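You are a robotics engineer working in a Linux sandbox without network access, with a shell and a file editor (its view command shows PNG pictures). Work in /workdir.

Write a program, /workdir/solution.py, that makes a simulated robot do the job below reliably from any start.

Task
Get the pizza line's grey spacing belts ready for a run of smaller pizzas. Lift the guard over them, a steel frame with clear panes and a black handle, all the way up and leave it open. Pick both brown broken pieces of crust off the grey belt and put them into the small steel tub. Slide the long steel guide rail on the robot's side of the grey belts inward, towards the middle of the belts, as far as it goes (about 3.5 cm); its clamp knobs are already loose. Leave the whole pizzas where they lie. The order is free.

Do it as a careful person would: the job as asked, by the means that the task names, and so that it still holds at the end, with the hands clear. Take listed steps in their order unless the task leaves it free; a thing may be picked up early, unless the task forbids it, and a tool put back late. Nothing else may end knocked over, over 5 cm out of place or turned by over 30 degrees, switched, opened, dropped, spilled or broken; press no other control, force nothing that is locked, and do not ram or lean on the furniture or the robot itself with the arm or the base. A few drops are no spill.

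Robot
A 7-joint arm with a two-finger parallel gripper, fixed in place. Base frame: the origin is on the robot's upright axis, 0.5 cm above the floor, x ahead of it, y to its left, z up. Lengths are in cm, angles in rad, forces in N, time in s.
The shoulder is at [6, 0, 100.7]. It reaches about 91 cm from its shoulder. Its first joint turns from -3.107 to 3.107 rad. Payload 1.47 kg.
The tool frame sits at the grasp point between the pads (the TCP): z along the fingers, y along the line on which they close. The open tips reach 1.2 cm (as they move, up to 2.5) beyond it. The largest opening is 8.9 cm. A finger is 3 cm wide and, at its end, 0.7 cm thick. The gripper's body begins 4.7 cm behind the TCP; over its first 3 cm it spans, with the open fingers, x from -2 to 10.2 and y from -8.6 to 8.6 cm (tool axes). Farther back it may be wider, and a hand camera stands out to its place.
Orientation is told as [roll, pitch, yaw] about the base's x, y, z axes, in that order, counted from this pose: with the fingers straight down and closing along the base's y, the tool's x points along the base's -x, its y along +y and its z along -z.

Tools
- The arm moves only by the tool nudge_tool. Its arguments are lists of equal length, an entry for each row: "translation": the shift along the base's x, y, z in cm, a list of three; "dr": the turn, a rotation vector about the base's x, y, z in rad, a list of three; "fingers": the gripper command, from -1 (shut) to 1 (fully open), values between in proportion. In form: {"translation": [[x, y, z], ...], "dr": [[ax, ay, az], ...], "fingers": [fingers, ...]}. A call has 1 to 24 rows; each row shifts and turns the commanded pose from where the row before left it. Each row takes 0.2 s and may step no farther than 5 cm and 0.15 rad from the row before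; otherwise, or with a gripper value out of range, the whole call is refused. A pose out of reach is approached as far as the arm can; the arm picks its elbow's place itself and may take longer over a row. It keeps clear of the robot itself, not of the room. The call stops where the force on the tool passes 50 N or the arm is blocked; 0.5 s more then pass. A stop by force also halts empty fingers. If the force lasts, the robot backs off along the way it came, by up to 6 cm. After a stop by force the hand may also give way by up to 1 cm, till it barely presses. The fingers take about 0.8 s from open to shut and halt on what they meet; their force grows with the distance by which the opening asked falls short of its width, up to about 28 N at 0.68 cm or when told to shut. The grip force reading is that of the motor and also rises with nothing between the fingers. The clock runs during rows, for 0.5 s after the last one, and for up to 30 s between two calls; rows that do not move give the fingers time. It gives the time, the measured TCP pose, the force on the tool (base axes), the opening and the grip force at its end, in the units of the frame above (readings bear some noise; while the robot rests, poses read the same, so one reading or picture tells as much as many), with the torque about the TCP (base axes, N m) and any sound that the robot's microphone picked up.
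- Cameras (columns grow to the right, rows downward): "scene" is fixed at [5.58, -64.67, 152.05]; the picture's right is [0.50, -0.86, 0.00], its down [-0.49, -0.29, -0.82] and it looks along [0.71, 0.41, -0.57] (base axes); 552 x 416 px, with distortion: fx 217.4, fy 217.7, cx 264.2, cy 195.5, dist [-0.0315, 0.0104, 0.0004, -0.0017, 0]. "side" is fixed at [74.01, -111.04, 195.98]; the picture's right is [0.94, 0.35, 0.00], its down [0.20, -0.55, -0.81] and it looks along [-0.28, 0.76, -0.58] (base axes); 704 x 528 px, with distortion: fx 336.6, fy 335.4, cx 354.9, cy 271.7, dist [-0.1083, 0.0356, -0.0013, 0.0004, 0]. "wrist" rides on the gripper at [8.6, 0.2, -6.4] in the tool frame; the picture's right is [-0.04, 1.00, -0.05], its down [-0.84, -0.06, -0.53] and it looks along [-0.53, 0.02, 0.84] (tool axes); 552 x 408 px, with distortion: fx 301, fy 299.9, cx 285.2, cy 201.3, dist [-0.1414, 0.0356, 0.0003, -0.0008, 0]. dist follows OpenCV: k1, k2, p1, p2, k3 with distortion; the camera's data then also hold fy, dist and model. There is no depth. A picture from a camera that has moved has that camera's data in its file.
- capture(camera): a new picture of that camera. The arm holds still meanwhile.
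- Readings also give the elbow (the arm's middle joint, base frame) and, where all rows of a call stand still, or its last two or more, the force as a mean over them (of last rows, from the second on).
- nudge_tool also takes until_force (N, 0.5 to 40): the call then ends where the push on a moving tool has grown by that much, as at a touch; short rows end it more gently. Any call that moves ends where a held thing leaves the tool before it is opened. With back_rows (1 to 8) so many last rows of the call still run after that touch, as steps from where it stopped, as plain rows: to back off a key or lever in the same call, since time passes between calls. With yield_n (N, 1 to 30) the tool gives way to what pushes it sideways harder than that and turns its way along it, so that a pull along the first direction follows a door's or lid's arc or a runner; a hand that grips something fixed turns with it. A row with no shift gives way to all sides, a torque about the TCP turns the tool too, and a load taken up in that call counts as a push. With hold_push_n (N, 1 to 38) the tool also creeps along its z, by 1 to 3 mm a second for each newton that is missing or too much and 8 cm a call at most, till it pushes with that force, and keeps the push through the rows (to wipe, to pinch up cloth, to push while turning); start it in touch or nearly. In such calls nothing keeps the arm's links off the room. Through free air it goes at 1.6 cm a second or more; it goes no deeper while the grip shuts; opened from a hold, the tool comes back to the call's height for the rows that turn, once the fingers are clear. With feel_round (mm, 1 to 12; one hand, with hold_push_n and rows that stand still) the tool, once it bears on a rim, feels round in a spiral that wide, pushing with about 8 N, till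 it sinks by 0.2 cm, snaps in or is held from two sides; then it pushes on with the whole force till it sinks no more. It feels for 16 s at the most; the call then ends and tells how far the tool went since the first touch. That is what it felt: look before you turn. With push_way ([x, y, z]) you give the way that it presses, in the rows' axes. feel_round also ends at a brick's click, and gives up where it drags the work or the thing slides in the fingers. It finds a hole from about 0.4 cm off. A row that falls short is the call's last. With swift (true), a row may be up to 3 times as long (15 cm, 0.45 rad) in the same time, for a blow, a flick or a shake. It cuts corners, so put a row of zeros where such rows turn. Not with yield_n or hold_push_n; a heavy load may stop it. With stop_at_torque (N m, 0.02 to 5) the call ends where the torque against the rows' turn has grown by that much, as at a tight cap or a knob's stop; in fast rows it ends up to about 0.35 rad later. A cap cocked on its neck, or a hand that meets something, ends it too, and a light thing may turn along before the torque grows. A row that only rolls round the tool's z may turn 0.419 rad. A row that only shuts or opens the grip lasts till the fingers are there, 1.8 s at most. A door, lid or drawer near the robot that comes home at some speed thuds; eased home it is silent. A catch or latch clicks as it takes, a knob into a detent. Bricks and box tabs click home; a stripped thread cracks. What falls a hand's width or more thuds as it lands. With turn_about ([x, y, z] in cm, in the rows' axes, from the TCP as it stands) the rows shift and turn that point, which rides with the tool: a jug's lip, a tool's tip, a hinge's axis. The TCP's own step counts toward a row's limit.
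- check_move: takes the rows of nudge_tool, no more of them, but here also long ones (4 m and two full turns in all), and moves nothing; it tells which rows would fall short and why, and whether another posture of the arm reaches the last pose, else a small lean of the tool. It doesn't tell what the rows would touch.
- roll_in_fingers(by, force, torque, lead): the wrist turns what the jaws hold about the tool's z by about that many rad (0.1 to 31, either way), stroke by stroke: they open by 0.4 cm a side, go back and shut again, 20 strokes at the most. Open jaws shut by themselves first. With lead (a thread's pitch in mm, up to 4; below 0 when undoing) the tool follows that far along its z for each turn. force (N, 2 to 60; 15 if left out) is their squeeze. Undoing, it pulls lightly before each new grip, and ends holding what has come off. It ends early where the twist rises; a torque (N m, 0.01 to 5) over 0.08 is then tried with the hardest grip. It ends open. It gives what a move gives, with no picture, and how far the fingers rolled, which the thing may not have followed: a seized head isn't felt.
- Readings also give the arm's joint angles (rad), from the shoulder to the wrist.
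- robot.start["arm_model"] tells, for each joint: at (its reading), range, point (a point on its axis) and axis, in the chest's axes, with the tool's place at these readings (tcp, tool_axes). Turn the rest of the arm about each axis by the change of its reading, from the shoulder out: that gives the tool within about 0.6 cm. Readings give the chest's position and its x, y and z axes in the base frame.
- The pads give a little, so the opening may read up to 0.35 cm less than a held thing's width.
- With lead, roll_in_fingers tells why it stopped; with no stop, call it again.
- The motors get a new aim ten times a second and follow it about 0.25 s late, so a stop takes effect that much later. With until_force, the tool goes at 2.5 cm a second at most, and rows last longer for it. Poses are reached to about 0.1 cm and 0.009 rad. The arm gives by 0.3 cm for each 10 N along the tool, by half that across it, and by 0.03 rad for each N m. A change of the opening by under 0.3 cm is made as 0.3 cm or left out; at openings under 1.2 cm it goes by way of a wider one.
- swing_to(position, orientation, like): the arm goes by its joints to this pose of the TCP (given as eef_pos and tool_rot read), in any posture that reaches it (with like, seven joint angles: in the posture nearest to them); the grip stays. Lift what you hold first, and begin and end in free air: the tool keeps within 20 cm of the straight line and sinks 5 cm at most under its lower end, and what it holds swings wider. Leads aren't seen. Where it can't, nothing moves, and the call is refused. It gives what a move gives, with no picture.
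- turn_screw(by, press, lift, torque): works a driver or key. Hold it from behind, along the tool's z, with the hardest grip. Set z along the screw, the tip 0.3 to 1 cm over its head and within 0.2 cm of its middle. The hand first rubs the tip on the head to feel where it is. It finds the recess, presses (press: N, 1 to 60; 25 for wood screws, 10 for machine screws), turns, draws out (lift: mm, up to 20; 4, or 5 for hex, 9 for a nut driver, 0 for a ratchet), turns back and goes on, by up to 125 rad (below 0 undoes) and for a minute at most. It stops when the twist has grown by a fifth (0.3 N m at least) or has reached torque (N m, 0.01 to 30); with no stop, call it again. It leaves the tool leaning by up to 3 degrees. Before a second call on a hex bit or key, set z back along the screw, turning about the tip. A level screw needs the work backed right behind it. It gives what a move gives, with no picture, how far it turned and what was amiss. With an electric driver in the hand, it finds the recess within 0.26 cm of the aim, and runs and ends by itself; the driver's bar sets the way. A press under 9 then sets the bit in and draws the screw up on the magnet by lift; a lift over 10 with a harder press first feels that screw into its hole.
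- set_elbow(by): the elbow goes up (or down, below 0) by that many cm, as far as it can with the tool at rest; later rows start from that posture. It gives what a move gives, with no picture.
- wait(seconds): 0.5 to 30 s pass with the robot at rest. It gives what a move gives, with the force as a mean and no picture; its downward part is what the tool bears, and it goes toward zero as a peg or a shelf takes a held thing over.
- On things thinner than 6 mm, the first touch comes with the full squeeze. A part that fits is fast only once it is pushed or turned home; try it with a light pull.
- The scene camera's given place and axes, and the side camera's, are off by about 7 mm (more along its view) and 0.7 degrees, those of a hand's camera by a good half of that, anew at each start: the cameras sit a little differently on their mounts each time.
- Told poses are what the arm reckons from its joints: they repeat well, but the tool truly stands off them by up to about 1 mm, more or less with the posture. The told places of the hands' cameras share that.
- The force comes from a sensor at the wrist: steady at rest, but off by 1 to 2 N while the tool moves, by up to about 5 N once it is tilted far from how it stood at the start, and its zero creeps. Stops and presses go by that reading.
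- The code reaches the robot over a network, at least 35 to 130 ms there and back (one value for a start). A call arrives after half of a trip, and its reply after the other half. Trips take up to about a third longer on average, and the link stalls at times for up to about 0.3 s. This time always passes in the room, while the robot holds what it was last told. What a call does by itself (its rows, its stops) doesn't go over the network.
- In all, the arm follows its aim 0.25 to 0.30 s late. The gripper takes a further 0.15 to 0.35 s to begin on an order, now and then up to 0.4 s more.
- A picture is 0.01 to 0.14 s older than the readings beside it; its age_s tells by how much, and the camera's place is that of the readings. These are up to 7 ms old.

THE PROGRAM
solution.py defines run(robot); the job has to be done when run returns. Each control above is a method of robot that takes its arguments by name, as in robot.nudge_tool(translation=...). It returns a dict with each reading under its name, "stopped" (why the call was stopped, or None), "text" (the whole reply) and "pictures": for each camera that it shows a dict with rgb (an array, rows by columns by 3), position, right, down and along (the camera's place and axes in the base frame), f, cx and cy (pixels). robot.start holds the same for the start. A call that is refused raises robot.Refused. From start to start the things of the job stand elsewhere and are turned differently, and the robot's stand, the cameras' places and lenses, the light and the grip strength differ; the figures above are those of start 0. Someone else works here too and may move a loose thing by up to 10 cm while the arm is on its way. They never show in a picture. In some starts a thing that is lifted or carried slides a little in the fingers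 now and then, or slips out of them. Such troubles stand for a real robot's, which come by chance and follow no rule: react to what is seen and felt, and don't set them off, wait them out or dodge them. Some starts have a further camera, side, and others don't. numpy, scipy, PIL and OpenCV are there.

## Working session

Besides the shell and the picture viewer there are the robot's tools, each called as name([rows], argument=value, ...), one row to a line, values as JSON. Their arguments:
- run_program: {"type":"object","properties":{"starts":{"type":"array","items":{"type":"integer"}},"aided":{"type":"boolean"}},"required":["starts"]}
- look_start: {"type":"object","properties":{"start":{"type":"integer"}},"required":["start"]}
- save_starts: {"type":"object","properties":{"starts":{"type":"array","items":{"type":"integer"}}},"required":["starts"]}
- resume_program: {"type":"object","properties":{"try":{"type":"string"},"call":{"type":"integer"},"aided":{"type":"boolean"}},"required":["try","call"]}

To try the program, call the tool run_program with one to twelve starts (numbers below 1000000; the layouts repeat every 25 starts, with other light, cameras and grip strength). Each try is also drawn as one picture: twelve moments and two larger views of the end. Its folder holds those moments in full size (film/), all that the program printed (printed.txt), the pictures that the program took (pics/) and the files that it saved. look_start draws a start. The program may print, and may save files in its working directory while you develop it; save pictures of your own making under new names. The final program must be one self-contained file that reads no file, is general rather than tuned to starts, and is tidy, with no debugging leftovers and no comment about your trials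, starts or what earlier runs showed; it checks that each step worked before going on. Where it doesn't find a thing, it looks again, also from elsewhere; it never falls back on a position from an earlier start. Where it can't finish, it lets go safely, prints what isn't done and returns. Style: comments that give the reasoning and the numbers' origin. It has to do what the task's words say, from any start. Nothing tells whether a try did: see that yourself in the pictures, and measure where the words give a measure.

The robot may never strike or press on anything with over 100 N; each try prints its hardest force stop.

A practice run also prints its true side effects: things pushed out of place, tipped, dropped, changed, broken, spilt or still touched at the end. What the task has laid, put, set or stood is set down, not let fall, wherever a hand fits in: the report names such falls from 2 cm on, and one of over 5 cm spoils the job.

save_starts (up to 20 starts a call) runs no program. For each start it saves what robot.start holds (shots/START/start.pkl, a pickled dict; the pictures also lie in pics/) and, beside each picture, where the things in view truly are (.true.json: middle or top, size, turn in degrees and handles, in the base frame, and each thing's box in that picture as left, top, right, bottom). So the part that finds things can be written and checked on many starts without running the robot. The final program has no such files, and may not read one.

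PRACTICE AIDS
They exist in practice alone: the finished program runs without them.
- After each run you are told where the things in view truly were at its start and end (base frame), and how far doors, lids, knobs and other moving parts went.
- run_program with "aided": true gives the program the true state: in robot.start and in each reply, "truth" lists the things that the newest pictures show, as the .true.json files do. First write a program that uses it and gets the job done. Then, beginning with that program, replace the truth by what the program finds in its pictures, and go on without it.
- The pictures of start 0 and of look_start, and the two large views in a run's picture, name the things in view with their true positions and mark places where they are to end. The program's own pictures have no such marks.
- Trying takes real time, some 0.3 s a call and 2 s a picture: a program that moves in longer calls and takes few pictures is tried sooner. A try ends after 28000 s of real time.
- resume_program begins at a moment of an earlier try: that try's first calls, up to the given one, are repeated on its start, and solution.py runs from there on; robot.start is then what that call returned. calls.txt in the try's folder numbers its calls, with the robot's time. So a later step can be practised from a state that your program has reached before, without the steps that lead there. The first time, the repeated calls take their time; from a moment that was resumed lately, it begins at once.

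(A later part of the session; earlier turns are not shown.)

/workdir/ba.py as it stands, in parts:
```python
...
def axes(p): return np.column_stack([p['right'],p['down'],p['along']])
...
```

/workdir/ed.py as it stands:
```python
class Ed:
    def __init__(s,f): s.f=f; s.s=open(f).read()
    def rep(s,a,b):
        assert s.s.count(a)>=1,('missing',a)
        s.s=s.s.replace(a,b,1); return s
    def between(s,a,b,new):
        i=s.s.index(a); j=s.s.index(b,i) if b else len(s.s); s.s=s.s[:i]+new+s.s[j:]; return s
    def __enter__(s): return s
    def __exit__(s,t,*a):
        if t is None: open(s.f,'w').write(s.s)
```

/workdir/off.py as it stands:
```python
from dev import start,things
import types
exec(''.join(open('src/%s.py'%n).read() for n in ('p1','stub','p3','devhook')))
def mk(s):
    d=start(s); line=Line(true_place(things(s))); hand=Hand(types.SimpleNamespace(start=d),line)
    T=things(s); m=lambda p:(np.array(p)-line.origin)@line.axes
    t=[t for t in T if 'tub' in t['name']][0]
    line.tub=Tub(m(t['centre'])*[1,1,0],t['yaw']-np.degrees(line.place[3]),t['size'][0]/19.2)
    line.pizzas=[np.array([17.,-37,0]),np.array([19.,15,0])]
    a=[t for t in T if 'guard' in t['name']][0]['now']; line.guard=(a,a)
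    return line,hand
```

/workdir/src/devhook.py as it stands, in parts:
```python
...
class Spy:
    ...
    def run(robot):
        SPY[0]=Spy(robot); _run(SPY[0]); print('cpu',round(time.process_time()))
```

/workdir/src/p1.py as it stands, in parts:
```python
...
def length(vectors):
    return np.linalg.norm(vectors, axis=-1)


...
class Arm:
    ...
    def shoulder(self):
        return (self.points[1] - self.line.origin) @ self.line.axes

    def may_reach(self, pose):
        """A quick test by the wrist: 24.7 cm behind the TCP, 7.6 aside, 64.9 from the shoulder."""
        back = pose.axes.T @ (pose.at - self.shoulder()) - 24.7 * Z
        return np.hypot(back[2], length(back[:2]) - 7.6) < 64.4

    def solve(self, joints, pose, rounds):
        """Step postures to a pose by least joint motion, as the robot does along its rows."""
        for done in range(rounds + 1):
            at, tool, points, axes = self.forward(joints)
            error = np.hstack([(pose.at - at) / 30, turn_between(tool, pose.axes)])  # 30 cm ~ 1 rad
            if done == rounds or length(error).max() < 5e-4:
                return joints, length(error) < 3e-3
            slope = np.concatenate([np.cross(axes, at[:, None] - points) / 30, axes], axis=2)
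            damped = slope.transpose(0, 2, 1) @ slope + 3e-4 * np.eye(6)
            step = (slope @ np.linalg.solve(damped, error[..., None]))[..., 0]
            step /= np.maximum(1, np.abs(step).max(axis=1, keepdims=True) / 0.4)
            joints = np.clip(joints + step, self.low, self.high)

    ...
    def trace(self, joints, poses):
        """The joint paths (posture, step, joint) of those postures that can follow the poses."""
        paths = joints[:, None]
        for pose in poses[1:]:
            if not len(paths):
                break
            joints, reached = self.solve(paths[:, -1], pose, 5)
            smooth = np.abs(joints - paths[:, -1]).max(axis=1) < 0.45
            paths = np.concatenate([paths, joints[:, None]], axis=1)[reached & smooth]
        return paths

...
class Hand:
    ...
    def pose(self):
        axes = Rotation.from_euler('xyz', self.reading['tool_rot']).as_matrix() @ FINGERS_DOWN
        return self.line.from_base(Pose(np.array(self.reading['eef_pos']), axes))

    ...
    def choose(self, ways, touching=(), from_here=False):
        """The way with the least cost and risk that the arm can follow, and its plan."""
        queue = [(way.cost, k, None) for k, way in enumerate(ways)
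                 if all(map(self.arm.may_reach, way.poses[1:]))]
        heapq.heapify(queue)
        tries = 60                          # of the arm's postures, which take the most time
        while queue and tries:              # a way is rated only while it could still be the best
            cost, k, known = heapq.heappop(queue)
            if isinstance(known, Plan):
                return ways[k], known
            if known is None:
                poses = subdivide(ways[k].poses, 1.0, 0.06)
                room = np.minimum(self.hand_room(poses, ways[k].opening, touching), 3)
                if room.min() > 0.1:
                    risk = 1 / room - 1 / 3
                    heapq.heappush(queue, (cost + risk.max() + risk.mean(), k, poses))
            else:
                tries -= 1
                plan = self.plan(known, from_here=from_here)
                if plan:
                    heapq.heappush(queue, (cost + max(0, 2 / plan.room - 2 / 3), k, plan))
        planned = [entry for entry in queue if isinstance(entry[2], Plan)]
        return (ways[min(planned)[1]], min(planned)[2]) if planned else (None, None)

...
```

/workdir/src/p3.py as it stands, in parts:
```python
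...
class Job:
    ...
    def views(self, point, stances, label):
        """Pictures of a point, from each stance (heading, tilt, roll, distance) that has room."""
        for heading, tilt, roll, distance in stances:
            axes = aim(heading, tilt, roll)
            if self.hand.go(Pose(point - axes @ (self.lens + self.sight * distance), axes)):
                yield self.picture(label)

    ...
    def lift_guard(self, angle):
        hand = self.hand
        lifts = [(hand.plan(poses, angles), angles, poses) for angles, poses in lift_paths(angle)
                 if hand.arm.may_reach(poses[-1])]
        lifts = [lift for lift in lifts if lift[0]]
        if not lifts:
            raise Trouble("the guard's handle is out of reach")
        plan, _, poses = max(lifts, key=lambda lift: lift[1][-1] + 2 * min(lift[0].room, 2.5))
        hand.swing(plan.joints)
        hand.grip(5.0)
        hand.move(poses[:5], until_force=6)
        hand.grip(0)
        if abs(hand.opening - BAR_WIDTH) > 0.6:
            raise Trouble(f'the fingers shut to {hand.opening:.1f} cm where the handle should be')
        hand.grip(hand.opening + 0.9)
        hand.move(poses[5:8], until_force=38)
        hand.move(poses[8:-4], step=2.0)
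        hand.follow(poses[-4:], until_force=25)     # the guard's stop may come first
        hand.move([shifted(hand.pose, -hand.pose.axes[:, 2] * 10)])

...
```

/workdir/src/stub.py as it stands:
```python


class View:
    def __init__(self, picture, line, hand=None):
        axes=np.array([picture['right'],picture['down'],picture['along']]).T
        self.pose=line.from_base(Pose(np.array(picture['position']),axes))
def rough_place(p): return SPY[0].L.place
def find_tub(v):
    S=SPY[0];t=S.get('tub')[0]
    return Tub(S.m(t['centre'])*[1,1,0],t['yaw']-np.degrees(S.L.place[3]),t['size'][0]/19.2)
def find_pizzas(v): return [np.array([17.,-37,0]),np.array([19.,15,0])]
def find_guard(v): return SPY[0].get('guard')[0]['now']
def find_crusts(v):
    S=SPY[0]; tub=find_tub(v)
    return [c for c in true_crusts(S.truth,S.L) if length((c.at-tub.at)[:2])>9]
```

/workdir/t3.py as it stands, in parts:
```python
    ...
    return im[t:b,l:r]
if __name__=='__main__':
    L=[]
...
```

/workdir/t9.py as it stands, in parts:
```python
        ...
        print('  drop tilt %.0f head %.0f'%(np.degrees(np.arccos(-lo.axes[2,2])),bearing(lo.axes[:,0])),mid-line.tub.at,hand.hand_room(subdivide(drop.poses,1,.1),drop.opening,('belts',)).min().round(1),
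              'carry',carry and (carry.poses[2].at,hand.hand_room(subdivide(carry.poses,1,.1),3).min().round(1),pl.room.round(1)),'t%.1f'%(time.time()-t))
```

```bash
cd /workdir && python3 - <<'E'
from ed import Ed
with Ed('src/p1.py') as e:
    e.between("    def may_reach","    def solve",'''    def spare_reach(self, pose):
        """The wrist is 24.7 cm behind the TCP, 7.6 aside, and 64.9 from the shoulder at most."""
        back = pose.axes.T @ (pose.at - self.shoulder()) - 24.7 * Z
        return 64.9 - np.hypot(back[2], length(back[:2]) - 7.6)

''')
    e.between("        queue = [(way.cost, k, None)","        heapq.heapify",'''        spare = [min(map(self.arm.spare_reach, way.poses[from_here:])) for way in ways]
        queue = [(way.cost + 0.5 / spare[k], k, None)
                 for k, way in enumerate(ways) if spare[k] > 0.3]
''')
    e.rep("self.solve(paths[:, -1], pose, 5)","self.solve(paths[:, -1], pose, 8)")
with Ed('src/p3.py') as e:
    e.rep("hand.arm.may_reach(poses[-1])]","hand.arm.spare_reach(poses[-1]) > 0.5]")
with Ed('t9.py') as e:
    e.rep("hand.arm.may_reach(poses[-1])","hand.arm.spare_reach(poses[-1])>.5")
    e.rep("'carry',","hand.arm.spare_reach(ov).round(1),'carry',")
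E
export OMP_NUM_THREADS=1; (python3 t9.py 0 2 4 10 13 > tmp/a.txt 2>&1 & python3 t9.py 14 16 22 23 > tmp/b.txt 2>&1; wait); cat tmp/a.txt tmp/b.txt | grep -v pick | cut -c1-100
```

```text
0 lift 6.3 48.0 [ 0.98  0.17 -0.14] 4.0 0.74 t0.2
  drop tilt 36 head -35 [ 2.45 -1.73  0.91] 0.7 3.4 carry (array([ 11., -33.,   8.]), np.float64(2.2
  drop tilt 30 head -35 [-0.87 -1.22  2.69] 1.3 3.4 carry (array([ 11., -33.,   8.]), np.float64(2.6
2 lift 8.1 50.0 [ 0.98  0.17 -0.12] 4.0 0.74 t0.1
  drop tilt 18 head -44 [ 1.09 -1.04  1.17] 1.8 3.3 carry (array([ 11., -33.,   8.]), np.float64(2.4
  drop tilt 18 head -4 [-2.99  0.19  1.77] 1.0 6.5 carry (array([ 11., -33.,   8.]), np.float64(2.7)
4 lift -0.0 49.0 [ 0.98  0.17 -0.09] 4.0 0.74 t0.1
  drop tilt 18 head -40 [ 1.15 -0.96  1.17] 1.7 2.3 carry (array([ 11., -33.,   8.]), np.float64(2.4
  drop tilt 18 head -40 [0.   0.   1.77] 1.3 3.0 carry (array([ 11., -33.,   8.]), np.float64(2.7), 
10 lift 9.6 48.0 [ 0.98  0.17 -0.11] 4.0 0.74 t0.1
  drop tilt 18 head -62 [ 0.72 -1.32  1.17] 1.6 3.1 carry (array([ 11., -33.,   8.]), np.float64(2.4
  drop tilt 10 head -42 [-2.12 -0.13  1.91] 1.0 2.8 carry (array([ 11., -33.,   8.]), np.float64(2.7
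13 lift -0.0 51.0 [ 0.98  0.17 -0.09] 4.0 0.74 t0.1
  drop tilt 24 head -27 [ 1.34 -0.68  1.17] 0.9 1.7 carry (array([ 11., -33.,   8.]), np.float64(2.1
  drop tilt 24 head -7 [-1.49  0.18  1.65] 0.8 2.1 carry (array([ 11., -33.,   8.]), np.float64(2.7)
14 lift 6.4 50.0 [ 0.98  0.17 -0.14] 4.0 0.74 t0.1
  drop tilt 18 head -22 [0.   0.   1.17] 1.2 3.0 carry (array([ 11., -33.,   8.]), np.float64(2.4), 
  drop tilt 24 head -2 [ 1.5  -0.06  1.65] 1.4 3.6 carry (array([ 11., -33.,   8.]), np.float64(2.6)
16 lift -0.0 48.0 [ 0.98  0.17 -0.09] 4.0 0.74 t0.2
  drop tilt 24 head -37 [ 1.2  -0.9   0.91] 1.0 2.2 carry (array([ 11., -33.,   8.]), np.float64(2.4
  drop tilt 18 head -17 [-2.87  0.87  1.77] 0.8 3.0 carry (array([ 11., -33.,   8.]), np.float64(2.9
22 lift -0.0 49.0 [ 0.98  0.17 -0.09] 4.0 0.74 t0.2
  drop tilt 24 head -0 [-1.5   1.5   2.11] 0.7 1.2 carry (array([ 11., -33.,   8.]), np.float64(2.4)
  drop tilt 24 head -20 [-2.82  1.03  2.85] 0.9 2.2 carry (array([ 11., -33.,   8.]), np.float64(2.8
23 lift 9.0 49.0 [ 0.98  0.17 -0.12] 4.0 0.74 t0.1
  drop tilt 36 head -38 [ 2.35 -1.86  0.91] 0.9 3.0 carry (array([ 11., -33.,   8.]), np.float64(2.2
  drop tilt 36 head -38 [ 2.35 -1.86  1.37] 1.2 2.3 carry (array([ 11., -33.,   8.]), np.float64(2.4
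```

```bash
cd /workdir && cat src/p1.py src/stub.py src/p3.py src/devhook.py > solution.py
```

```text
(no output)
```

run_program(starts=[0,19], aided=true)

```text
start 0: the program ran to its end; ended at 313 s after 197 calls; force stops 0; side effects: none; picture: runs/011_start0/film.png
truly, at the start (base frame, cm): guard lid middle [118.7, 14.4, 120.4], turned to 6.3 degrees (shut 0.0, open 52.0); piece of crust middle [81.9, -25.8, 90.1]; scrap tub middle [46.6, -68.0, 93.5], turned -46.0 degrees; piece of crust middle [88.5, -34.7, 90.1]; aisle side guide rail middle [103.6, 13.4, 96.3], slid to 0.0 (shut 0.0, open 3.5)
truly, at the end (base frame, cm): guard lid middle [126.8, 6.7, 158.2], turned to 52.0 degrees (shut 0.0, open 52.0); piece of crust middle [78.0, -27.6, 90.2]; scrap tub middle [46.6, -68.0, 93.5], turned -46.0 degrees; piece of crust middle [88.5, -34.7, 90.1]; aisle side guide rail middle [106.1, 11.0, 96.3], slid to 3.5 (shut 0.0, open 3.5); aisle side entry clamp knob middle [83.7, -11.6, 106.3], turned to 180.0 degrees (shut 0.0, open 180.0); wrapped pizza middle [67.1, -48.0, 90.6], turned -50.0 degrees
truly, parts that move: guard lid turns from 0 (shut) to 52 (open) degrees: 6.3 at the start, 6.3 to 52 on the way, 52 at the end; aisle side guide rail slides from 0 (shut) to 35 (open) mm: 0 at the start, 0 to 35 on the way, 35 at the end; aisle side entry clamp knob turns from 0 (shut) to 180 (open) degrees: 180 at the start, 180 to 180 on the way, 180 at the end; first air knob turns from 0 (shut) to 270 (open) degrees: 180 at the start, 180 to 180 on the way, 180 at the end; second air knob turns from 0 (shut) to 270 (open) degrees: 180 at the start, 180 to 180 on the way, 180 at the end; cabinet side entry clamp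 knob turns from 0 (shut) to 180 (open) degrees: 0 at the start, 0 to 0 on the way, 0 at the end
felt [-0.   -0.    0.07] way 0.8696313460667928 [1.99 0.21 0.  ] 30.000000000000004 Plan(room=np.float64(4.0), joints=array([-0.16,  0.73, -0.17,  1.16, -0.12,  0.78,  0.47]))
retry: the fingers shut on nothing
felt [-0.   -0.    0.06] way 1.0135853808753343 [0. 0. 0.] 30.000000000000004 Plan(room=np.float64(4.0), joints=array([-0.11,  0.84, -0.27,  0.98, -0.13,  0.92,  0.69]))
retry: the fingers shut on nothing
felt [-0.   -0.    0.07] way 1.0161737125747057 [0. 0. 0.] 29.99999999999998 Plan(room=np.float64(4.0), joints=array([-0.16,  0.77, -0.2 ,  1.1 , -0.12,  0.82,  0.53]))
retry: the fingers shut on nothing
felt [-0.    0.    0.09] way 0.8475476145744324 [0. 0. 0.] 30.000000000000004 Plan(room=np.float64(4.0), joints=array([-0.11,  0.79, -0.27,  1.06, -0.1 ,  0.86,  0.62]))
retry: the fingers shut on nothing
felt [-0.    0.    0.07] way 0.8400137066841126 [0. 0. 0.] 29.999999999999993 Plan(room=np.float64(4.0), joints=array([-0.13,  0.8 , -0.24,  1.04, -0.16,  0.89,  0.7 ]))
retry: the fingers shut on nothing
felt [-0.    0.    0.07] way 0.8509503245353699 [0. 0. 0.] 29.99999999999998 Plan(room=np.float64(4.0), joints=array([-0.11,  0.81, -0.27,  1.03, -0.16,  0.92,  0.74]))
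retry: the fingers shut on nothing
felt [-0.    0.    0.06] way 0.8339227080345154 [0. 0. 0.] 29.999999999999993 Plan(room=np.float64(4.0), joints=array([-0.13,  0.82, -0.23,  0.99, -0.22,  0.97,  0.85]))
retry: the fingers shut on nothing
felt [-0.    0.    0.07] way 0.8371849894523621 [0. 0. 0.] 29.99999999999998 Plan(room=np.float64(4.0), joints=array([-0.12,  0.82, -0.25,  0.98, -0.22,  0.99,  0.9 ]))
retry: the fingers shut on nothing
rail 16 3.5378599570663702 -0.11254537881532452 [-4.03 -0.14  0.4 ] stopped in row 6: the force on the tool changed by as much as was asked; the commanded pose now lies on the row's line, as far along as the tool got
cpu 8

start 19: the program ran to its end; ended at 427 s after 247 calls; force stops 0; side effects: none; picture: runs/011_start19/film.png
truly, at the start (base frame, cm): guard lid middle [92.3, 12.0, 115.3], turned to -0.0 degrees (shut 0.0, open 52.0); piece of crust middle [56.2, -28.7, 90.6]; scrap tub middle [14.8, -64.0, 93.8], turned 59.0 degrees; piece of crust middle [63.0, -37.4, 90.5]; aisle side guide rail middle [76.5, 11.2, 96.8], slid to 0.0 (shut 0.0, open 3.5); aisle side entry clamp knob middle [54.9, -12.1, 106.7], turned to 180.0 degrees (shut 0.0, open 180.0)
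truly, at the end (base frame, cm): guard lid middle [99.9, 5.2, 158.7], turned to 52.0 degrees (shut 0.0, open 52.0); piece of crust middle [56.3, -29.5, 90.6]; scrap tub middle [14.8, -64.0, 93.8], turned 59.0 degrees; piece of crust middle [63.0, -37.4, 90.5]; aisle side guide rail middle [79.1, 8.8, 96.8], slid to 3.5 (shut 0.0, open 3.5); aisle side entry clamp knob middle [57.5, -14.5, 106.7], turned to 180.0 degrees (shut 0.0, open 180.0); wrapped pizza middle [42.0, -51.4, 91.0], turned -48.0 degrees
truly, parts that move: guard lid turns from 0 (shut) to 52 (open) degrees: -0 at the start, -0 to 52 on the way, 52 at the end; aisle side guide rail slides from 0 (shut) to 35 (open) mm: 0 at the start, 0 to 35 on the way, 35 at the end; aisle side entry clamp knob turns from 0 (shut) to 180 (open) degrees: 180 at the start, 180 to 180 on the way, 180 at the end; first air knob turns from 0 (shut) to 270 (open) degrees: 180 at the start, 180 to 180 on the way, 180 at the end; second air knob turns from 0 (shut) to 270 (open) degrees: 180 at the start, 180 to 180 on the way, 180 at the end; cabinet side entry clamp knob turns from 0 (shut) to 180 (open) degrees: 0 at the start, 0 to 0 on the way, 0 at the end
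felt [-0.   -0.    0.02] way 0.8097891743977865 [3.5 0.1 0. ] 12.000000000000018 Plan(room=np.float64(4.0), joints=array([-0.41,  0.03, -0.07,  2.02, -0.06,  0.89,  0.25]))
retry: the fingers shut on nothing
felt [-0.    0.   -0.01] way 0.8963665937387212 [ 4.84 -1.24  0.  ] 8.537736462515939e-07 Plan(room=np.float64(4.0), joints=array([-0.52,  0.15,  0.05,  1.82, -0.01,  1.17,  0.52]))
retry: the fingers shut on nothing
felt [-0.    0.   -0.01] way 1.117422671977436 [ 4.7 -1.7  0. ] 0.0 Plan(room=np.float64(4.0), joints=array([-0.52,  0.16,  0.07,  1.8 , -0.01,  1.18,  0.63]))
retry: the fingers shut on nothing
felt [-0.    0.   -0.02] way 0.973477173013752 [ 4.52 -2.15  0.  ] 8.537736462515939e-07 Plan(room=np.float64(4.0), joints=array([-0.42,  0.2 , -0.04,  1.76,  0.01,  1.19,  0.71]))
retry: the fingers shut on nothing
felt [-0.  0. -0.] way 0.7103119257434722 [ 4.69 -1.73  0.  ] 8.537736462515939e-07 Plan(room=np.float64(4.0), joints=array([-0.52,  0.17,  0.07,  1.79, -0.01,  1.18,  0.64]))
retry: the fingers shut on nothing
felt [-0.    0.   -0.03] way 0.7132627887315637 [ 4.72 -1.64  0.  ] 8.537736462515939e-07 Plan(room=np.float64(4.0), joints=array([-0.51,  0.17,  0.06,  1.79, -0.01,  1.18,  0.61]))
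retry: the fingers shut on nothing
felt [-0.    0.   -0.01] way 0.7250989122083168 [ 4.75 -1.55  0.  ] 0.0 Plan(room=np.float64(4.0), joints=array([-0.51,  0.17,  0.05,  1.8 , -0.01,  1.18,  0.59]))
retry: the fingers shut on nothing
felt [-0.    0.   -0.01] way 0.7057630093577046 [ 4.77 -1.51  0.  ] 0.0 Plan(room=np.float64(4.0), joints=array([-0.5 ,  0.17,  0.04,  1.8 , -0.01,  1.18,  0.58]))
retry: the fingers shut on nothing
rail 16 3.522461443099492 -0.09627948578571338 [-3.16  0.52  0.8 ] stopped in row 6: the force on the tool changed by as much as was asked; the commanded pose now lies on the row's line, as far along as the tool got
cpu 19
```

```bash
cd /workdir; grep -A14 -m2 " close " runs/011_start0/spy.txt | cut -c1-150; grep -A12 -m2 " close " runs/011_start19/spy.txt | cut -c1-150
cat > vw.py <<'E'
import pickle,sys,cv2,numpy as np,glob
def load(run):
    V=pickle.load(open(run+'/views.pkl','rb'))
    for v in V: v['picture']['rgb']=cv2.imdecode(v['picture']['rgb'],1); v['run']=run.split('/')[-1]
    return V
def sheet(ims,cols,out,scale=1):
    h=max(i.shape[0] for i in ims);w=max(i.shape[1] for i in ims)
    S=np.zeros((h*-(-len(ims)//cols),w*cols,3),'u1')
    for k,i in enumerate(ims): S[k//cols*h:k//cols*h+i.shape[0],k%cols*w:k%cols*w+i.shape[1]]=i
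    cv2.imwrite(out,cv2.resize(S[...,::-1],None,fx=scale,fy=scale,interpolation=cv2.INTER_AREA if scale<1 else cv2.INTER_CUBIC))
def tag(im,t): im=np.ascontiguousarray(im).copy(); cv2.putText(im,t,(4,18),0,.6,(0,0,0),4); cv2.putText(im,t,(4,18),0,.6,(255,255,0),1); return im
if __name__=='__main__':
    labels=sys.argv[1].split(','); n=int(sys.argv[2]); cols=int(sys.argv[3]); ims=[]
    for r in sys.argv[4:]:
        ims+=[tag(v['picture']['rgb'],'%s %s %d'%(v['run'],v['label'],v['n'])) for v in load(r) if labels==['all'] or v['label'] in labels][:n]
    sheet(ims,cols,'tmp/z.png',min(1,3/cols))
E
python3 vw.py all 6 3 runs/011_start0 runs/011_start19
```

```text
39 capture {'camera': 'wrist'} close cpu4
40 nudge_tool {'until_force': 3} t73 p[  9.83 -11.15   4.35] F[ 0.1 -0.2 -0.2] w5.51 g0 q[-0.17  0.83 -0.17  1.11 -0.1   0.73  0.46]
41 nudge_tool {'until_force': 1.5} t77 p[  9.86 -11.14   2.67] F[-0.1  0.   0.5] w5.51 g0 q[-0.17  0.84 -0.18  1.13 -0.1   0.69  0.47] STOP stopped in
42 nudge_tool  t78 p[  9.72 -11.23   3.15] F[ 0.2  0.2 -0.3] w5.51 g0 q[-0.17  0.82 -0.18  1.16 -0.1   0.68  0.46]
43 nudge_tool {'until_force': 5} t79 p[ 11.88 -10.97   3.02] F[0.3 0.3 0. ] w5.51 g0 q[-0.2   0.94 -0.17  0.96 -0.09  0.76  0.45]
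44 nudge_tool  t81 p[ 11.86 -10.96   3.18] F[ 0.5 -0.1  0.6] w0.07 g28 q[-0.2   0.94 -0.17  0.96 -0.09  0.76  0.45]
      TRUTH [52.0, 0.0, [12.2, -11.4, 0.7], [23.1, -12.7, 0.6], [16.0, -65.8, 4.0]]
45 nudge_tool  t83 p[ 11.85 -10.96   3.13] F[ 0.3 -0.1 -0.2] w2.95 g0 q[-0.2   0.93 -0.17  0.96 -0.09  0.76  0.45]
      TRUTH [52.0, 0.0, [12.2, -11.5, 0.7], [23.1, -12.7, 0.6], [16.0, -65.8, 4.0]]
46 nudge_tool {'until_force': 15} t84 p[ 11.79 -10.95   3.19] F[0.4 0.1 0.4] w2.95 g0 q[-0.2   0.93 -0.17  0.96 -0.08  0.77  0.44]
47 nudge_tool {'until_force': 15} t85 p[  9.79 -11.19   3.1 ] F[-0.1 -0.1 -0.4] w2.95 g0 q[-0.17  0.83 -0.18  1.15 -0.1   0.68  0.47]
      TRUTH [52.0, 0.0, [11.2, -11.7, 0.7], [23.1, -12.7, 0.6], [16.0, -65.8, 4.0]]
48 nudge_tool {'until_force': 15} t86 p[  9.8  -11.1    4.37] F[0.1 0.2 0. ] w2.95 g0 q[-0.17  0.83 -0.17  1.12 -0.1   0.72  0.45]
49 nudge_tool {'until_force': 15} t89 p[  8.36 -11.3    8.54] F[ 0.1  0.1 -0.1] w2.95 g0 q[-0.15  0.73 -0.18  1.15 -0.1   0.78  0.46]
50 swing_to  t90 p[  7.08 -26.44  17.2 ] F[0.2 0.1 0.1] w2.95 g0 q[-0.4   0.3  -0.1   1.69 -0.07  0.43  0.26]
--
58 capture {'camera': 'wrist'} close cpu5
59 nudge_tool {'until_force': 3} t102 p[ 10.76 -11.74   4.31] F[-0.2  0.2 -0.3] w6.16 g0 q[-0.11  0.92 -0.3   0.96 -0.08  0.84  0.68]
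60 nudge_tool {'until_force': 1.5} t106 p[ 10.86 -11.78   2.55] F[0.  0.1 0.9] w6.16 g0 q[-0.11  0.94 -0.3   0.98 -0.08  0.82  0.68] STOP stopped in r
61 nudge_tool  t107 p[ 10.72 -11.69   3.02] F[ 0.1  0.1 -0.1] w6.16 g0 q[-0.1   0.93 -0.3   0.97 -0.08  0.83  0.68]
62 nudge_tool {'until_force': 5} t107 p[ 10.84 -11.7    3.27] F[ 0.1 -0.1 -0.1] w6.16 g0 q[-0.11  0.93 -0.3   0.98 -0.08  0.82  0.68]
63 nudge_tool  t109 p[ 10.84 -11.71   3.24] F[ 0.2 -0.1  0.2] w0.07 g28 q[-0.11  0.93 -0.3   0.97 -0.08  0.83  0.68]
      TRUTH [52.0, 0.0, [11.2, -12.2, 0.7], [23.1, -12.7, 0.6], [16.0, -65.8, 4.0]]
64 nudge_tool  t111 p[ 10.84 -11.71   3.23] F[ 0.1 -0.1 -0.2] w2.95 g0 q[-0.11  0.93 -0.3   0.97 -0.08  0.83  0.68]
      TRUTH [52.0, 0.0, [11.1, -12.2, 0.7], [23.1, -12.7, 0.6], [16.0, -65.8, 4.0]]
65 nudge_tool {'until_force': 15} t112 p[ 10.72 -11.67   3.12] F[ 0.1  0.1 -0.1] w2.95 g0 q[-0.1   0.93 -0.3   0.98 -0.08  0.82  0.68]
      TRUTH [52.0, 0.0, [11.2, -12.2, 0.7], [23.1, -12.7, 0.6], [16.0, -65.8, 4.0]]
66 nudge_tool {'until_force': 15} t112 p[ 10.84 -11.73   3.11] F[-0.1  0.1 -0.3] w2.95 g0 q[-0.11  0.94 -0.3   0.97 -0.08  0.83  0.69]
67 nudge_tool {'until_force': 15} t114 p[ 10.75 -11.69   4.4 ] F[ 0.1 -0.1 -0.3] w2.99 g0 q[-0.11  0.92 -0.3   0.95 -0.08  0.86  0.68]
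68 nudge_tool {'until_force': 15} t116 p[  9.31 -11.54   8.52] F[ 0.2  0.2 -0.2] w2.95 g0 q[-0.08  0.84 -0.31  0.97 -0.09  0.92  0.67]
69 swing_to  t118 p[  8.64 -27.61  16.95] F[ 0.2  0.1 -0.1] w2.99 g0 q[-0.37  0.36 -0.16  1.6  -0.06  0.5   0.36]
47 capture {'camera': 'wrist'} close cpu8
48 nudge_tool {'until_force': 3} t90 p[  8.25 -10.91   4.12] F[0.2 0.4 0.4] w5.56 g0 q[-0.52  0.12  0.03  2.04 -0.07  0.78  0.25]
49 nudge_tool {'until_force': 1.5} t94 p[  8.21 -10.9    2.41] F[-0.1  0.2  1. ] w5.56 g0 q[-0.52  0.14  0.03  2.07 -0.08  0.73  0.26] STOP stopped in
50 nudge_tool  t95 p[  8.29 -10.97   2.89] F[0.2 0.3 0.3] w5.56 g0 q[-0.52  0.14  0.03  2.05 -0.07  0.75  0.25]
51 nudge_tool {'until_force': 5} t98 p[ 11.69 -10.87   2.95] F[0.2 0.3 0.4] w5.56 g0 q[-0.53  0.24  0.02  1.92 -0.07  0.78  0.24]
52 nudge_tool  t100 p[ 11.72 -10.86   2.94] F[0.  0.3 1.8] w0.16 g28 q[-0.53  0.24  0.02  1.92 -0.07  0.78  0.24] SOUND rip
      TRUTH [52.0, 0.0, [12.2, -11.0, 0.7], [23.1, -12.8, 0.5], [5.0, -64.8, 3.8]]
53 nudge_tool  t101 p[ 11.72 -10.86   2.93] F[-0.1  0.2  0.6] w2.96 g0 q[-0.53  0.24  0.02  1.92 -0.07  0.78  0.24]
      TRUTH [52.0, 0.0, [12.5, -11.6, 0.7], [23.1, -12.8, 0.5], [5.0, -64.8, 3.8]]
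54 nudge_tool {'until_force': 15} t102 p[ 11.71 -10.87   2.92] F[0.1 0.3 0.5] w2.96 g0 q[-0.53  0.24  0.02  1.91 -0.06  0.79  0.24]
55 nudge_tool {'until_force': 15} t104 p[  8.28 -10.99   2.83] F[0.3 0.4 0.7] w2.96 g0 q[-0.52  0.13  0.02  2.06 -0.07  0.74  0.26]
      TRUTH [52.0, 0.0, [12.5, -11.5, 0.6], [23.1, -12.8, 0.5], [5.0, -64.8, 3.8]]
56 nudge_tool {'until_force': 15} t105 p[  8.19 -10.91   4.28] F[0.2 0.3 0.7] w2.96 g0 q[-0.51  0.12  0.02  2.03 -0.07  0.8   0.26]
--
71 capture {'camera': 'wrist'} close cpu9
72 nudge_tool {'until_force': 3} t130 p[  7.15 -10.08   3.89] F[0.2 0.2 0.2] w5.56 g0 q[-0.48  0.23 -0.01  1.84  0.    1.07  0.5 ]
73 nudge_tool {'until_force': 1.5} t134 p[  7.13 -10.07   2.11] F[0.1 0.2 0.8] w5.56 g0 q[-0.48  0.24 -0.01  1.87  0.    1.03  0.5 ] STOP stopped in r
74 nudge_tool  t135 p[  7.09 -10.18   2.64] F[0.3 0.1 0.2] w5.56 g0 q[-0.48  0.24 -0.01  1.87  0.    1.04  0.49]
75 nudge_tool {'until_force': 5} t139 p[ 11.87 -11.29   2.6 ] F[0.4 0.3 0.1] w5.56 g0 q[-0.51  0.38 -0.02  1.66  0.01  1.1   0.45]
76 nudge_tool  t140 p[ 11.86 -11.25   2.62] F[0.3 0.3 0.2] w0.23 g27 q[-0.51  0.38 -0.02  1.66  0.01  1.1   0.45]
      TRUTH [52.0, 0.0, [12.5, -11.5, 0.7], [23.1, -12.8, 0.5], [5.0, -64.8, 3.8]]
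77 nudge_tool  t142 p[ 11.86 -11.27   2.62] F[0.3 0.3 0.1] w3.04 g0 q[-0.51  0.38 -0.02  1.66  0.01  1.1   0.45]
      TRUTH [52.0, 0.0, [12.6, -11.4, 0.6], [23.1, -12.8, 0.5], [5.0, -64.8, 3.8]]
78 nudge_tool {'until_force': 15} t143 p[ 11.94 -11.32   2.64] F[0.4 0.3 0.1] w3.04 g0 q[-0.51  0.38 -0.02  1.66  0.01  1.1   0.45]
79 nudge_tool {'until_force': 15} t146 p[  7.03 -10.08   2.65] F[0.3 0.4 0. ] w3.04 g0 q[-0.47  0.24 -0.01  1.87  0.    1.04  0.49]
80 nudge_tool {'until_force': 15} t147 p[  7.11 -10.12   3.95] F[ 0.4  0.1 -0.2] w3.04 g0 q[-0.47  0.23 -0.02  1.84  0.01  1.07  0.49]
81 nudge_tool {'until_force': 15} t149 p[ 5.57 -9.69  8.13] F[0.2 0.3 0.1] w3.04 g0 q[-0.46  0.15 -0.01  1.82  0.    1.17  0.51]
```

View /workdir/tmp/z.png

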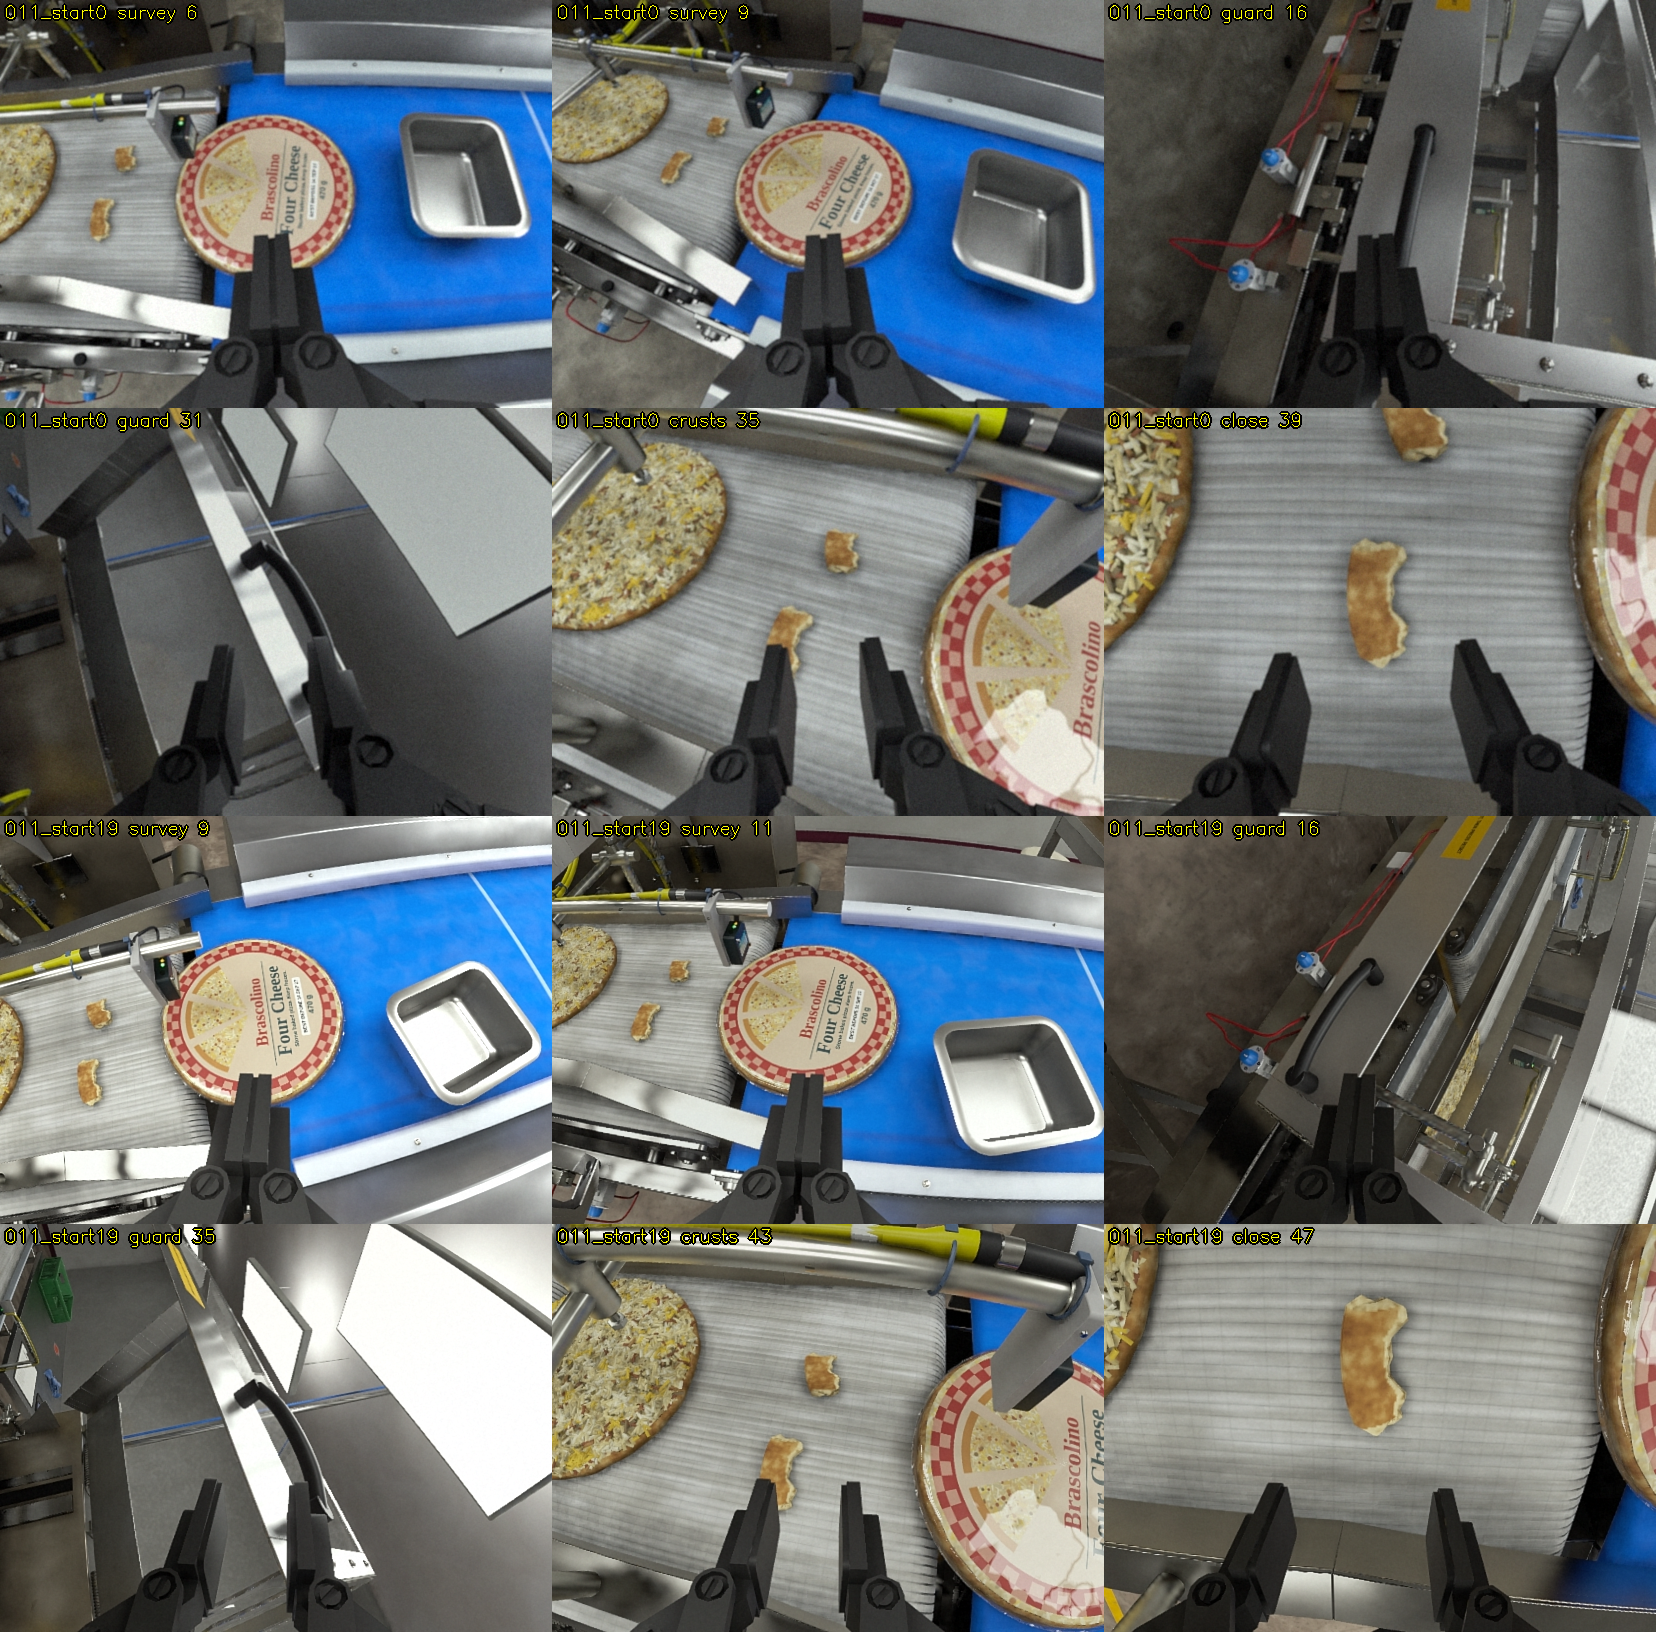

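```bash
cd /workdir && grep -c SOUND runs/011_start*/spy.txt; grep SOUND runs/011_start*/spy.txt | cut -c1-60,140-; python3 vw.py close 4 4 runs/011_start0 runs/011_start19; python3 -c "
from vw import *
for r in ('runs/011_start0','runs/011_start19'):
    V=load(r)
    for v in V[5],V[8],V[-4]: print([t for t in v['seen'] if 'crust' in t['name']][0])
"
```

```text
runs/011_start0/spy.txt:1
runs/011_start19/spy.txt:1
runs/011_start0/spy.txt:82 nudge_tool  t138 p[ 10.82 -12.15 OUND rip
runs/011_start19/spy.txt:52 nudge_tool  t100 p[ 11.72 -10.86SOUND rip
{'name': 'piece of crust', 'centre': [81.9, -25.8, 90.1], 'corners': [[85.0, -27.0, 90.3], [80.0, -23.2, 90.2], [78.6, -25.0, 89.8], [83.1, -29.0, 90.2]], 'top_z': 90.8}
{'name': 'piece of crust', 'centre': [80.6, -25.7, 90.2], 'corners': [[79.9, -22.6, 90.2], [78.0, -23.9, 89.7], [80.2, -29.0, 90.2], [82.8, -28.1, 90.4]], 'top_z': 90.9}
{'name': 'piece of crust', 'centre': [78.4, -27.4, 90.2], 'corners': [[77.6, -24.4, 90.3], [75.8, -25.8, 89.7], [77.9, -30.6, 90.2], [80.6, -29.8, 90.5]], 'top_z': 91.0}
{'name': 'piece of crust', 'centre': [56.2, -28.7, 90.6], 'corners': [[59.2, -29.8, 90.8], [54.1, -26.2, 90.6], [52.8, -28.0, 90.2], [57.4, -31.9, 90.7]], 'top_z': 91.3}
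{'name': 'piece of crust', 'centre': [56.0, -29.4, 90.6], 'corners': [[54.8, -26.2, 90.5], [53.3, -27.8, 90.3], [55.8, -32.7, 90.8], [58.4, -31.6, 90.9]], 'top_z': 91.4}
{'name': 'piece of crust', 'centre': [56.3, -29.5, 90.6], 'corners': [[55.0, -26.1, 90.5], [54.2, -26.9, 90.5], [56.5, -32.7, 90.7], [58.4, -31.9, 90.7]], 'top_z': 91.4}
```

View /workdir/tmp/z.png

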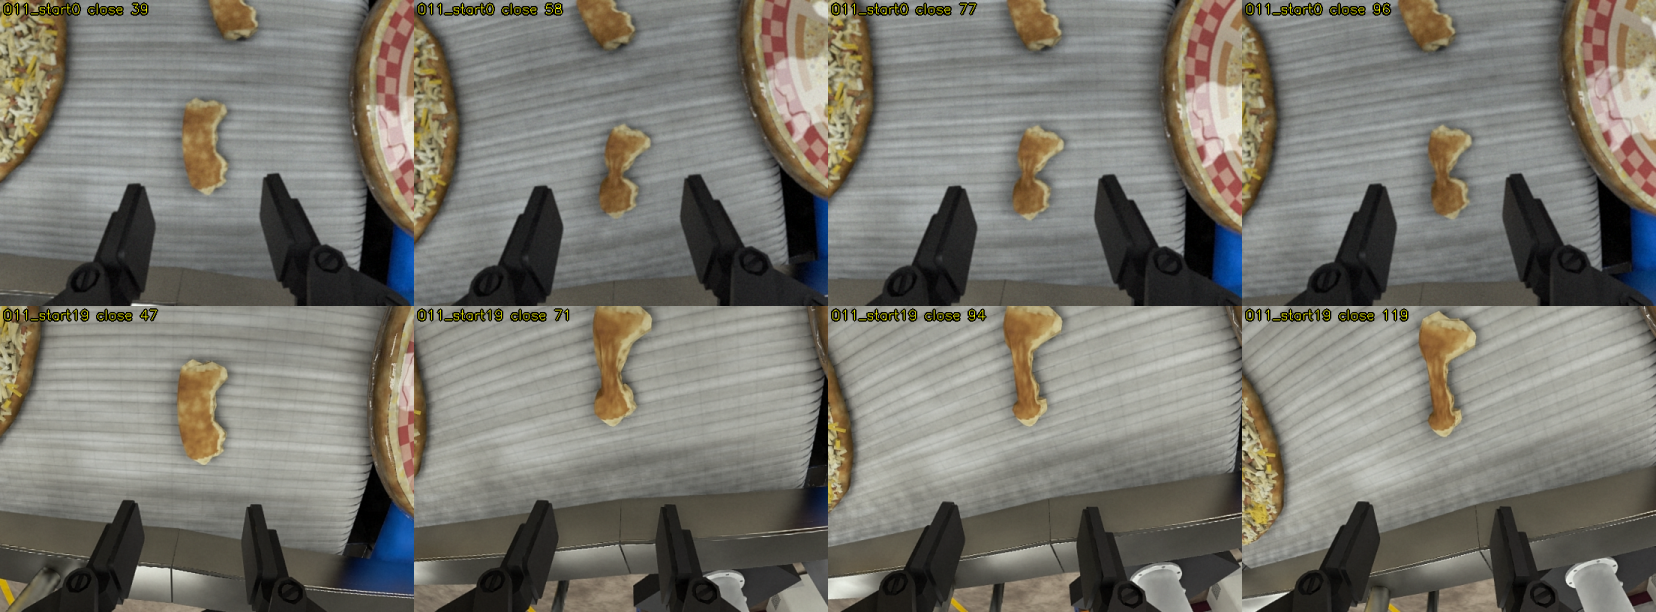

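```bash
cd /workdir && grep -n "nudge" runs/011_start0/calls.txt | sed -n 10,18p; cat > solution.py <<'E'
def run(robot):
    def g(w,t=[0,0,0],n=1):
        r=robot.nudge_tool(translation=[t]*n,dr=[[0,0,0]]*n,fingers=[w/4.45-1]*n)
        c=[x for x in r['truth'] if 'crust' in x['name']][0]
        print(w,r['t'],r['gripper_width'],r['grip_force'],r['wrist_force'],r['eef_pos'],c['centre'],c['corners'],[r[k] for k in r if 'sound' in k],r['stopped'])
    for w in (3.2,2.85,2.5,2.15,1.8): g(w)
    g(1.8,[0,0,.3],3); g(1.8); robot.capture(camera='wrist'); g(1.8,[0,0,-.3],3)
    g(1.45); g(1.45,[0,0,.3],3); g(1.45); robot.capture(camera='wrist'); g(1.45,[0,0,-.3],3)
    g(3.5);robot.capture(camera='wrist')
    g(1.25);g(1.25);g(.9);g(3.5);robot.capture(camera='wrist')
E
```

```text
27:27 55.5 s nudge_tool
28:28 57.3 s nudge_tool
38:38 69.8 s nudge_tool
40:40 72.6 s nudge_tool
41:41 76.6 s nudge_tool
42:42 77.5 s nudge_tool
43:43 79.3 s nudge_tool
44:44 81.4 s nudge_tool
45:45 82.8 s nudge_tool
```

resume_program(try="011_start0", call=43, aided=true)

```text
start 0: the program ran to its end; ended at 101 s after 21 calls; force stops 0; side effects: none; picture: runs/012_start0/film.png
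truly, at the start (base frame, cm): guard lid middle [118.7, 14.4, 120.4], turned to 6.3 degrees (shut 0.0, open 52.0); piece of crust middle [81.9, -25.8, 90.1]; scrap tub middle [46.6, -68.0, 93.5], turned -46.0 degrees; piece of crust middle [88.5, -34.7, 90.1]; aisle side guide rail middle [103.6, 13.4, 96.3], slid to 0.0 (shut 0.0, open 3.5)
truly, at the end (base frame, cm): guard lid middle [126.8, 6.7, 158.2], turned to 52.0 degrees (shut 0.0, open 52.0); piece of crust middle [81.4, -26.4, 90.1]; scrap tub middle [46.6, -68.0, 93.5], turned -46.0 degrees; piece of crust middle [88.5, -34.7, 90.1]; aisle side guide rail middle [103.6, 13.4, 96.3], slid to 0.0 (shut 0.0, open 3.5); aisle side entry clamp knob middle [81.2, -9.2, 106.3], turned to 180.0 degrees (shut 0.0, open 180.0); wrapped pizza middle [67.1, -48.0, 90.6], turned -50.0 degrees; unwrapped pizza middle [104.9, -12.9, 90.3], turned -31.0 degrees; cabinet side entry clamp knob middle [108.9, -35.8, 106.3], turned to 0.0 degrees (shut 0.0, open 180.0)
truly, parts that move: guard lid turns from 0 (shut) to 52 (open) degrees: 6.3 at the start, 6.3 to 52 on the way, 52 at the end; aisle side guide rail slides from 0 (shut) to 35 (open) mm: 0 at the start, 0 to 0 on the way, 0 at the end; aisle side entry clamp knob turns from 0 (shut) to 180 (open) degrees: 180 at the start, 180 to 180 on the way, 180 at the end; first air knob turns from 0 (shut) to 270 (open) degrees: 180 at the start, 180 to 180 on the way, 180 at the end; second air knob turns from 0 (shut) to 270 (open) degrees: 180 at the start, 180 to 180 on the way, 180 at the end; cabinet side entry clamp knob turns from 0 (shut) to 180 (open) degrees: 0 at the start, 0 to 0 on the way, 0 at the end
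 -26.0, 90.1] [[84.8, -27.2, 90.3], [79.8, -23.5, 90.2], [78.4, -25.3, 89.7], [82.9, -29.3, 90.2]] [] None
2.15 85.0 2.16 0.7 [0.2, 0.0, -0.1] [81.63, -25.62, 92.67] [81.7, -26.1, 90.1] [[84.7, -27.3, 90.3], [79.8, -23.5, 90.2], [78.4, -25.3, 89.7], [82.8, -29.4, 90.2]] [] None
1.8 86.3 1.69 0.8 [0.3, 0.1, 0.0] [81.63, -25.62, 92.68] [81.7, -26.1, 90.1] [[84.7, -27.4, 90.4], [79.7, -23.5, 90.2], [78.4, -25.5, 89.7], [82.7, -29.4, 90.2]] [] None
1.8 87.7 1.66 0.1 [0.1, 0.0, 0.1] [81.65, -25.65, 93.59] [81.6, -26.2, 90.7] [[84.6, -27.4, 90.5], [79.7, -23.6, 90.9], [78.5, -25.5, 90.3], [82.7, -29.4, 90.0]] [] None
1.8 88.5 1.66 0.3 [0.1, 0.1, 0.0] [81.62, -25.64, 93.52] [81.6, -26.2, 90.6] [[84.6, -27.4, 90.5], [79.6, -23.6, 90.8], [78.5, -25.6, 90.1], [82.6, -29.4, 90.0]] [] None
1.8 89.9 1.69 0.2 [0.2, 0.0, 0.4] [81.63, -25.64, 92.64] [81.6, -26.2, 90.1] [[84.6, -27.5, 90.4], [79.6, -23.6, 90.2], [78.4, -25.6, 89.7], [82.6, -29.5, 90.2]] [] None
1.45 91.0 1.4 0.1 [0.3, -0.1, 0.4] [81.62, -25.64, 92.64] [81.6, -26.2, 90.1] [[84.6, -27.6, 90.4], [79.5, -23.7, 90.2], [78.4, -25.7, 89.7], [82.5, -29.5, 90.2]] [] None
1.45 92.2 1.37 0.3 [0.0, 0.1, -0.2] [81.64, -25.62, 93.57] [81.6, -26.2, 90.7] [[84.6, -27.5, 90.5], [79.6, -23.7, 90.9], [78.5, -25.7, 90.3], [82.5, -29.4, 90.0]] [] None
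1.45 93.1 1.37 0.6 [0.1, 0.2, -0.3] [81.63, -25.62, 93.55] [81.6, -26.2, 90.7] [[84.6, -27.5, 90.5], [79.6, -23.7, 90.9], [78.5, -25.7, 90.2], [82.5, -29.4, 90.0]] [] None
1.45 94.5 1.37 0.0 [0.1, 0.4, 0.9] [81.64, -25.61, 92.67] [81.6, -26.2, 90.1] [[84.5, -27.6, 90.4], [79.5, -23.7, 90.2], [78.4, -25.7, 89.7], [82.4, -29.5, 90.2]] [] None
3.5 95.9 3.49 0.1 [0.2, 0.0, 0.0] [81.63, -25.62, 92.66] [81.6, -26.2, 90.1] [[84.5, -27.5, 90.3], [79.6, -23.6, 90.2], [78.3, -25.6, 89.8], [82.5, -29.5, 90.2]] [] None
1.25 97.5 1.19 0.5 [0.1, -0.1, 0.2] [81.63, -25.62, 92.69] [81.5, -26.2, 90.1] [[84.5, -27.6, 90.4], [79.5, -23.7, 90.2], [78.4, -25.8, 89.7], [82.4, -29.4, 90.2]] [] None
1.25 98.4 1.15 1.2 [0.0, 0.0, 0.3] [81.63, -25.62, 92.68] [81.5, -26.2, 90.1] [[84.5, -27.6, 90.4], [79.5, -23.7, 90.2], [78.4, -25.8, 89.7], [82.3, -29.4, 90.2]] [] None
0.9 99.7 0.79 1.3 [0.1, -0.1, 0.4] [81.63, -25.62, 92.7] [81.5, -26.2, 90.1] [[84.4, -27.7, 90.4], [79.8, -23.7, 90.1], [78.5, -25.9, 89.7], [82.2, -29.4, 90.2]] [] None
3.5 101.1 3.53 0.1 [-0.1, 0.1, 0.1] [81.64, -25.62, 92.64] [81.4, -26.4, 90.1] [[84.4, -27.6, 90.4], [79.3, -23.9, 90.2], [78.2, -26.0, 89.7], [82.3, -29.5, 90.2]] [] None
```

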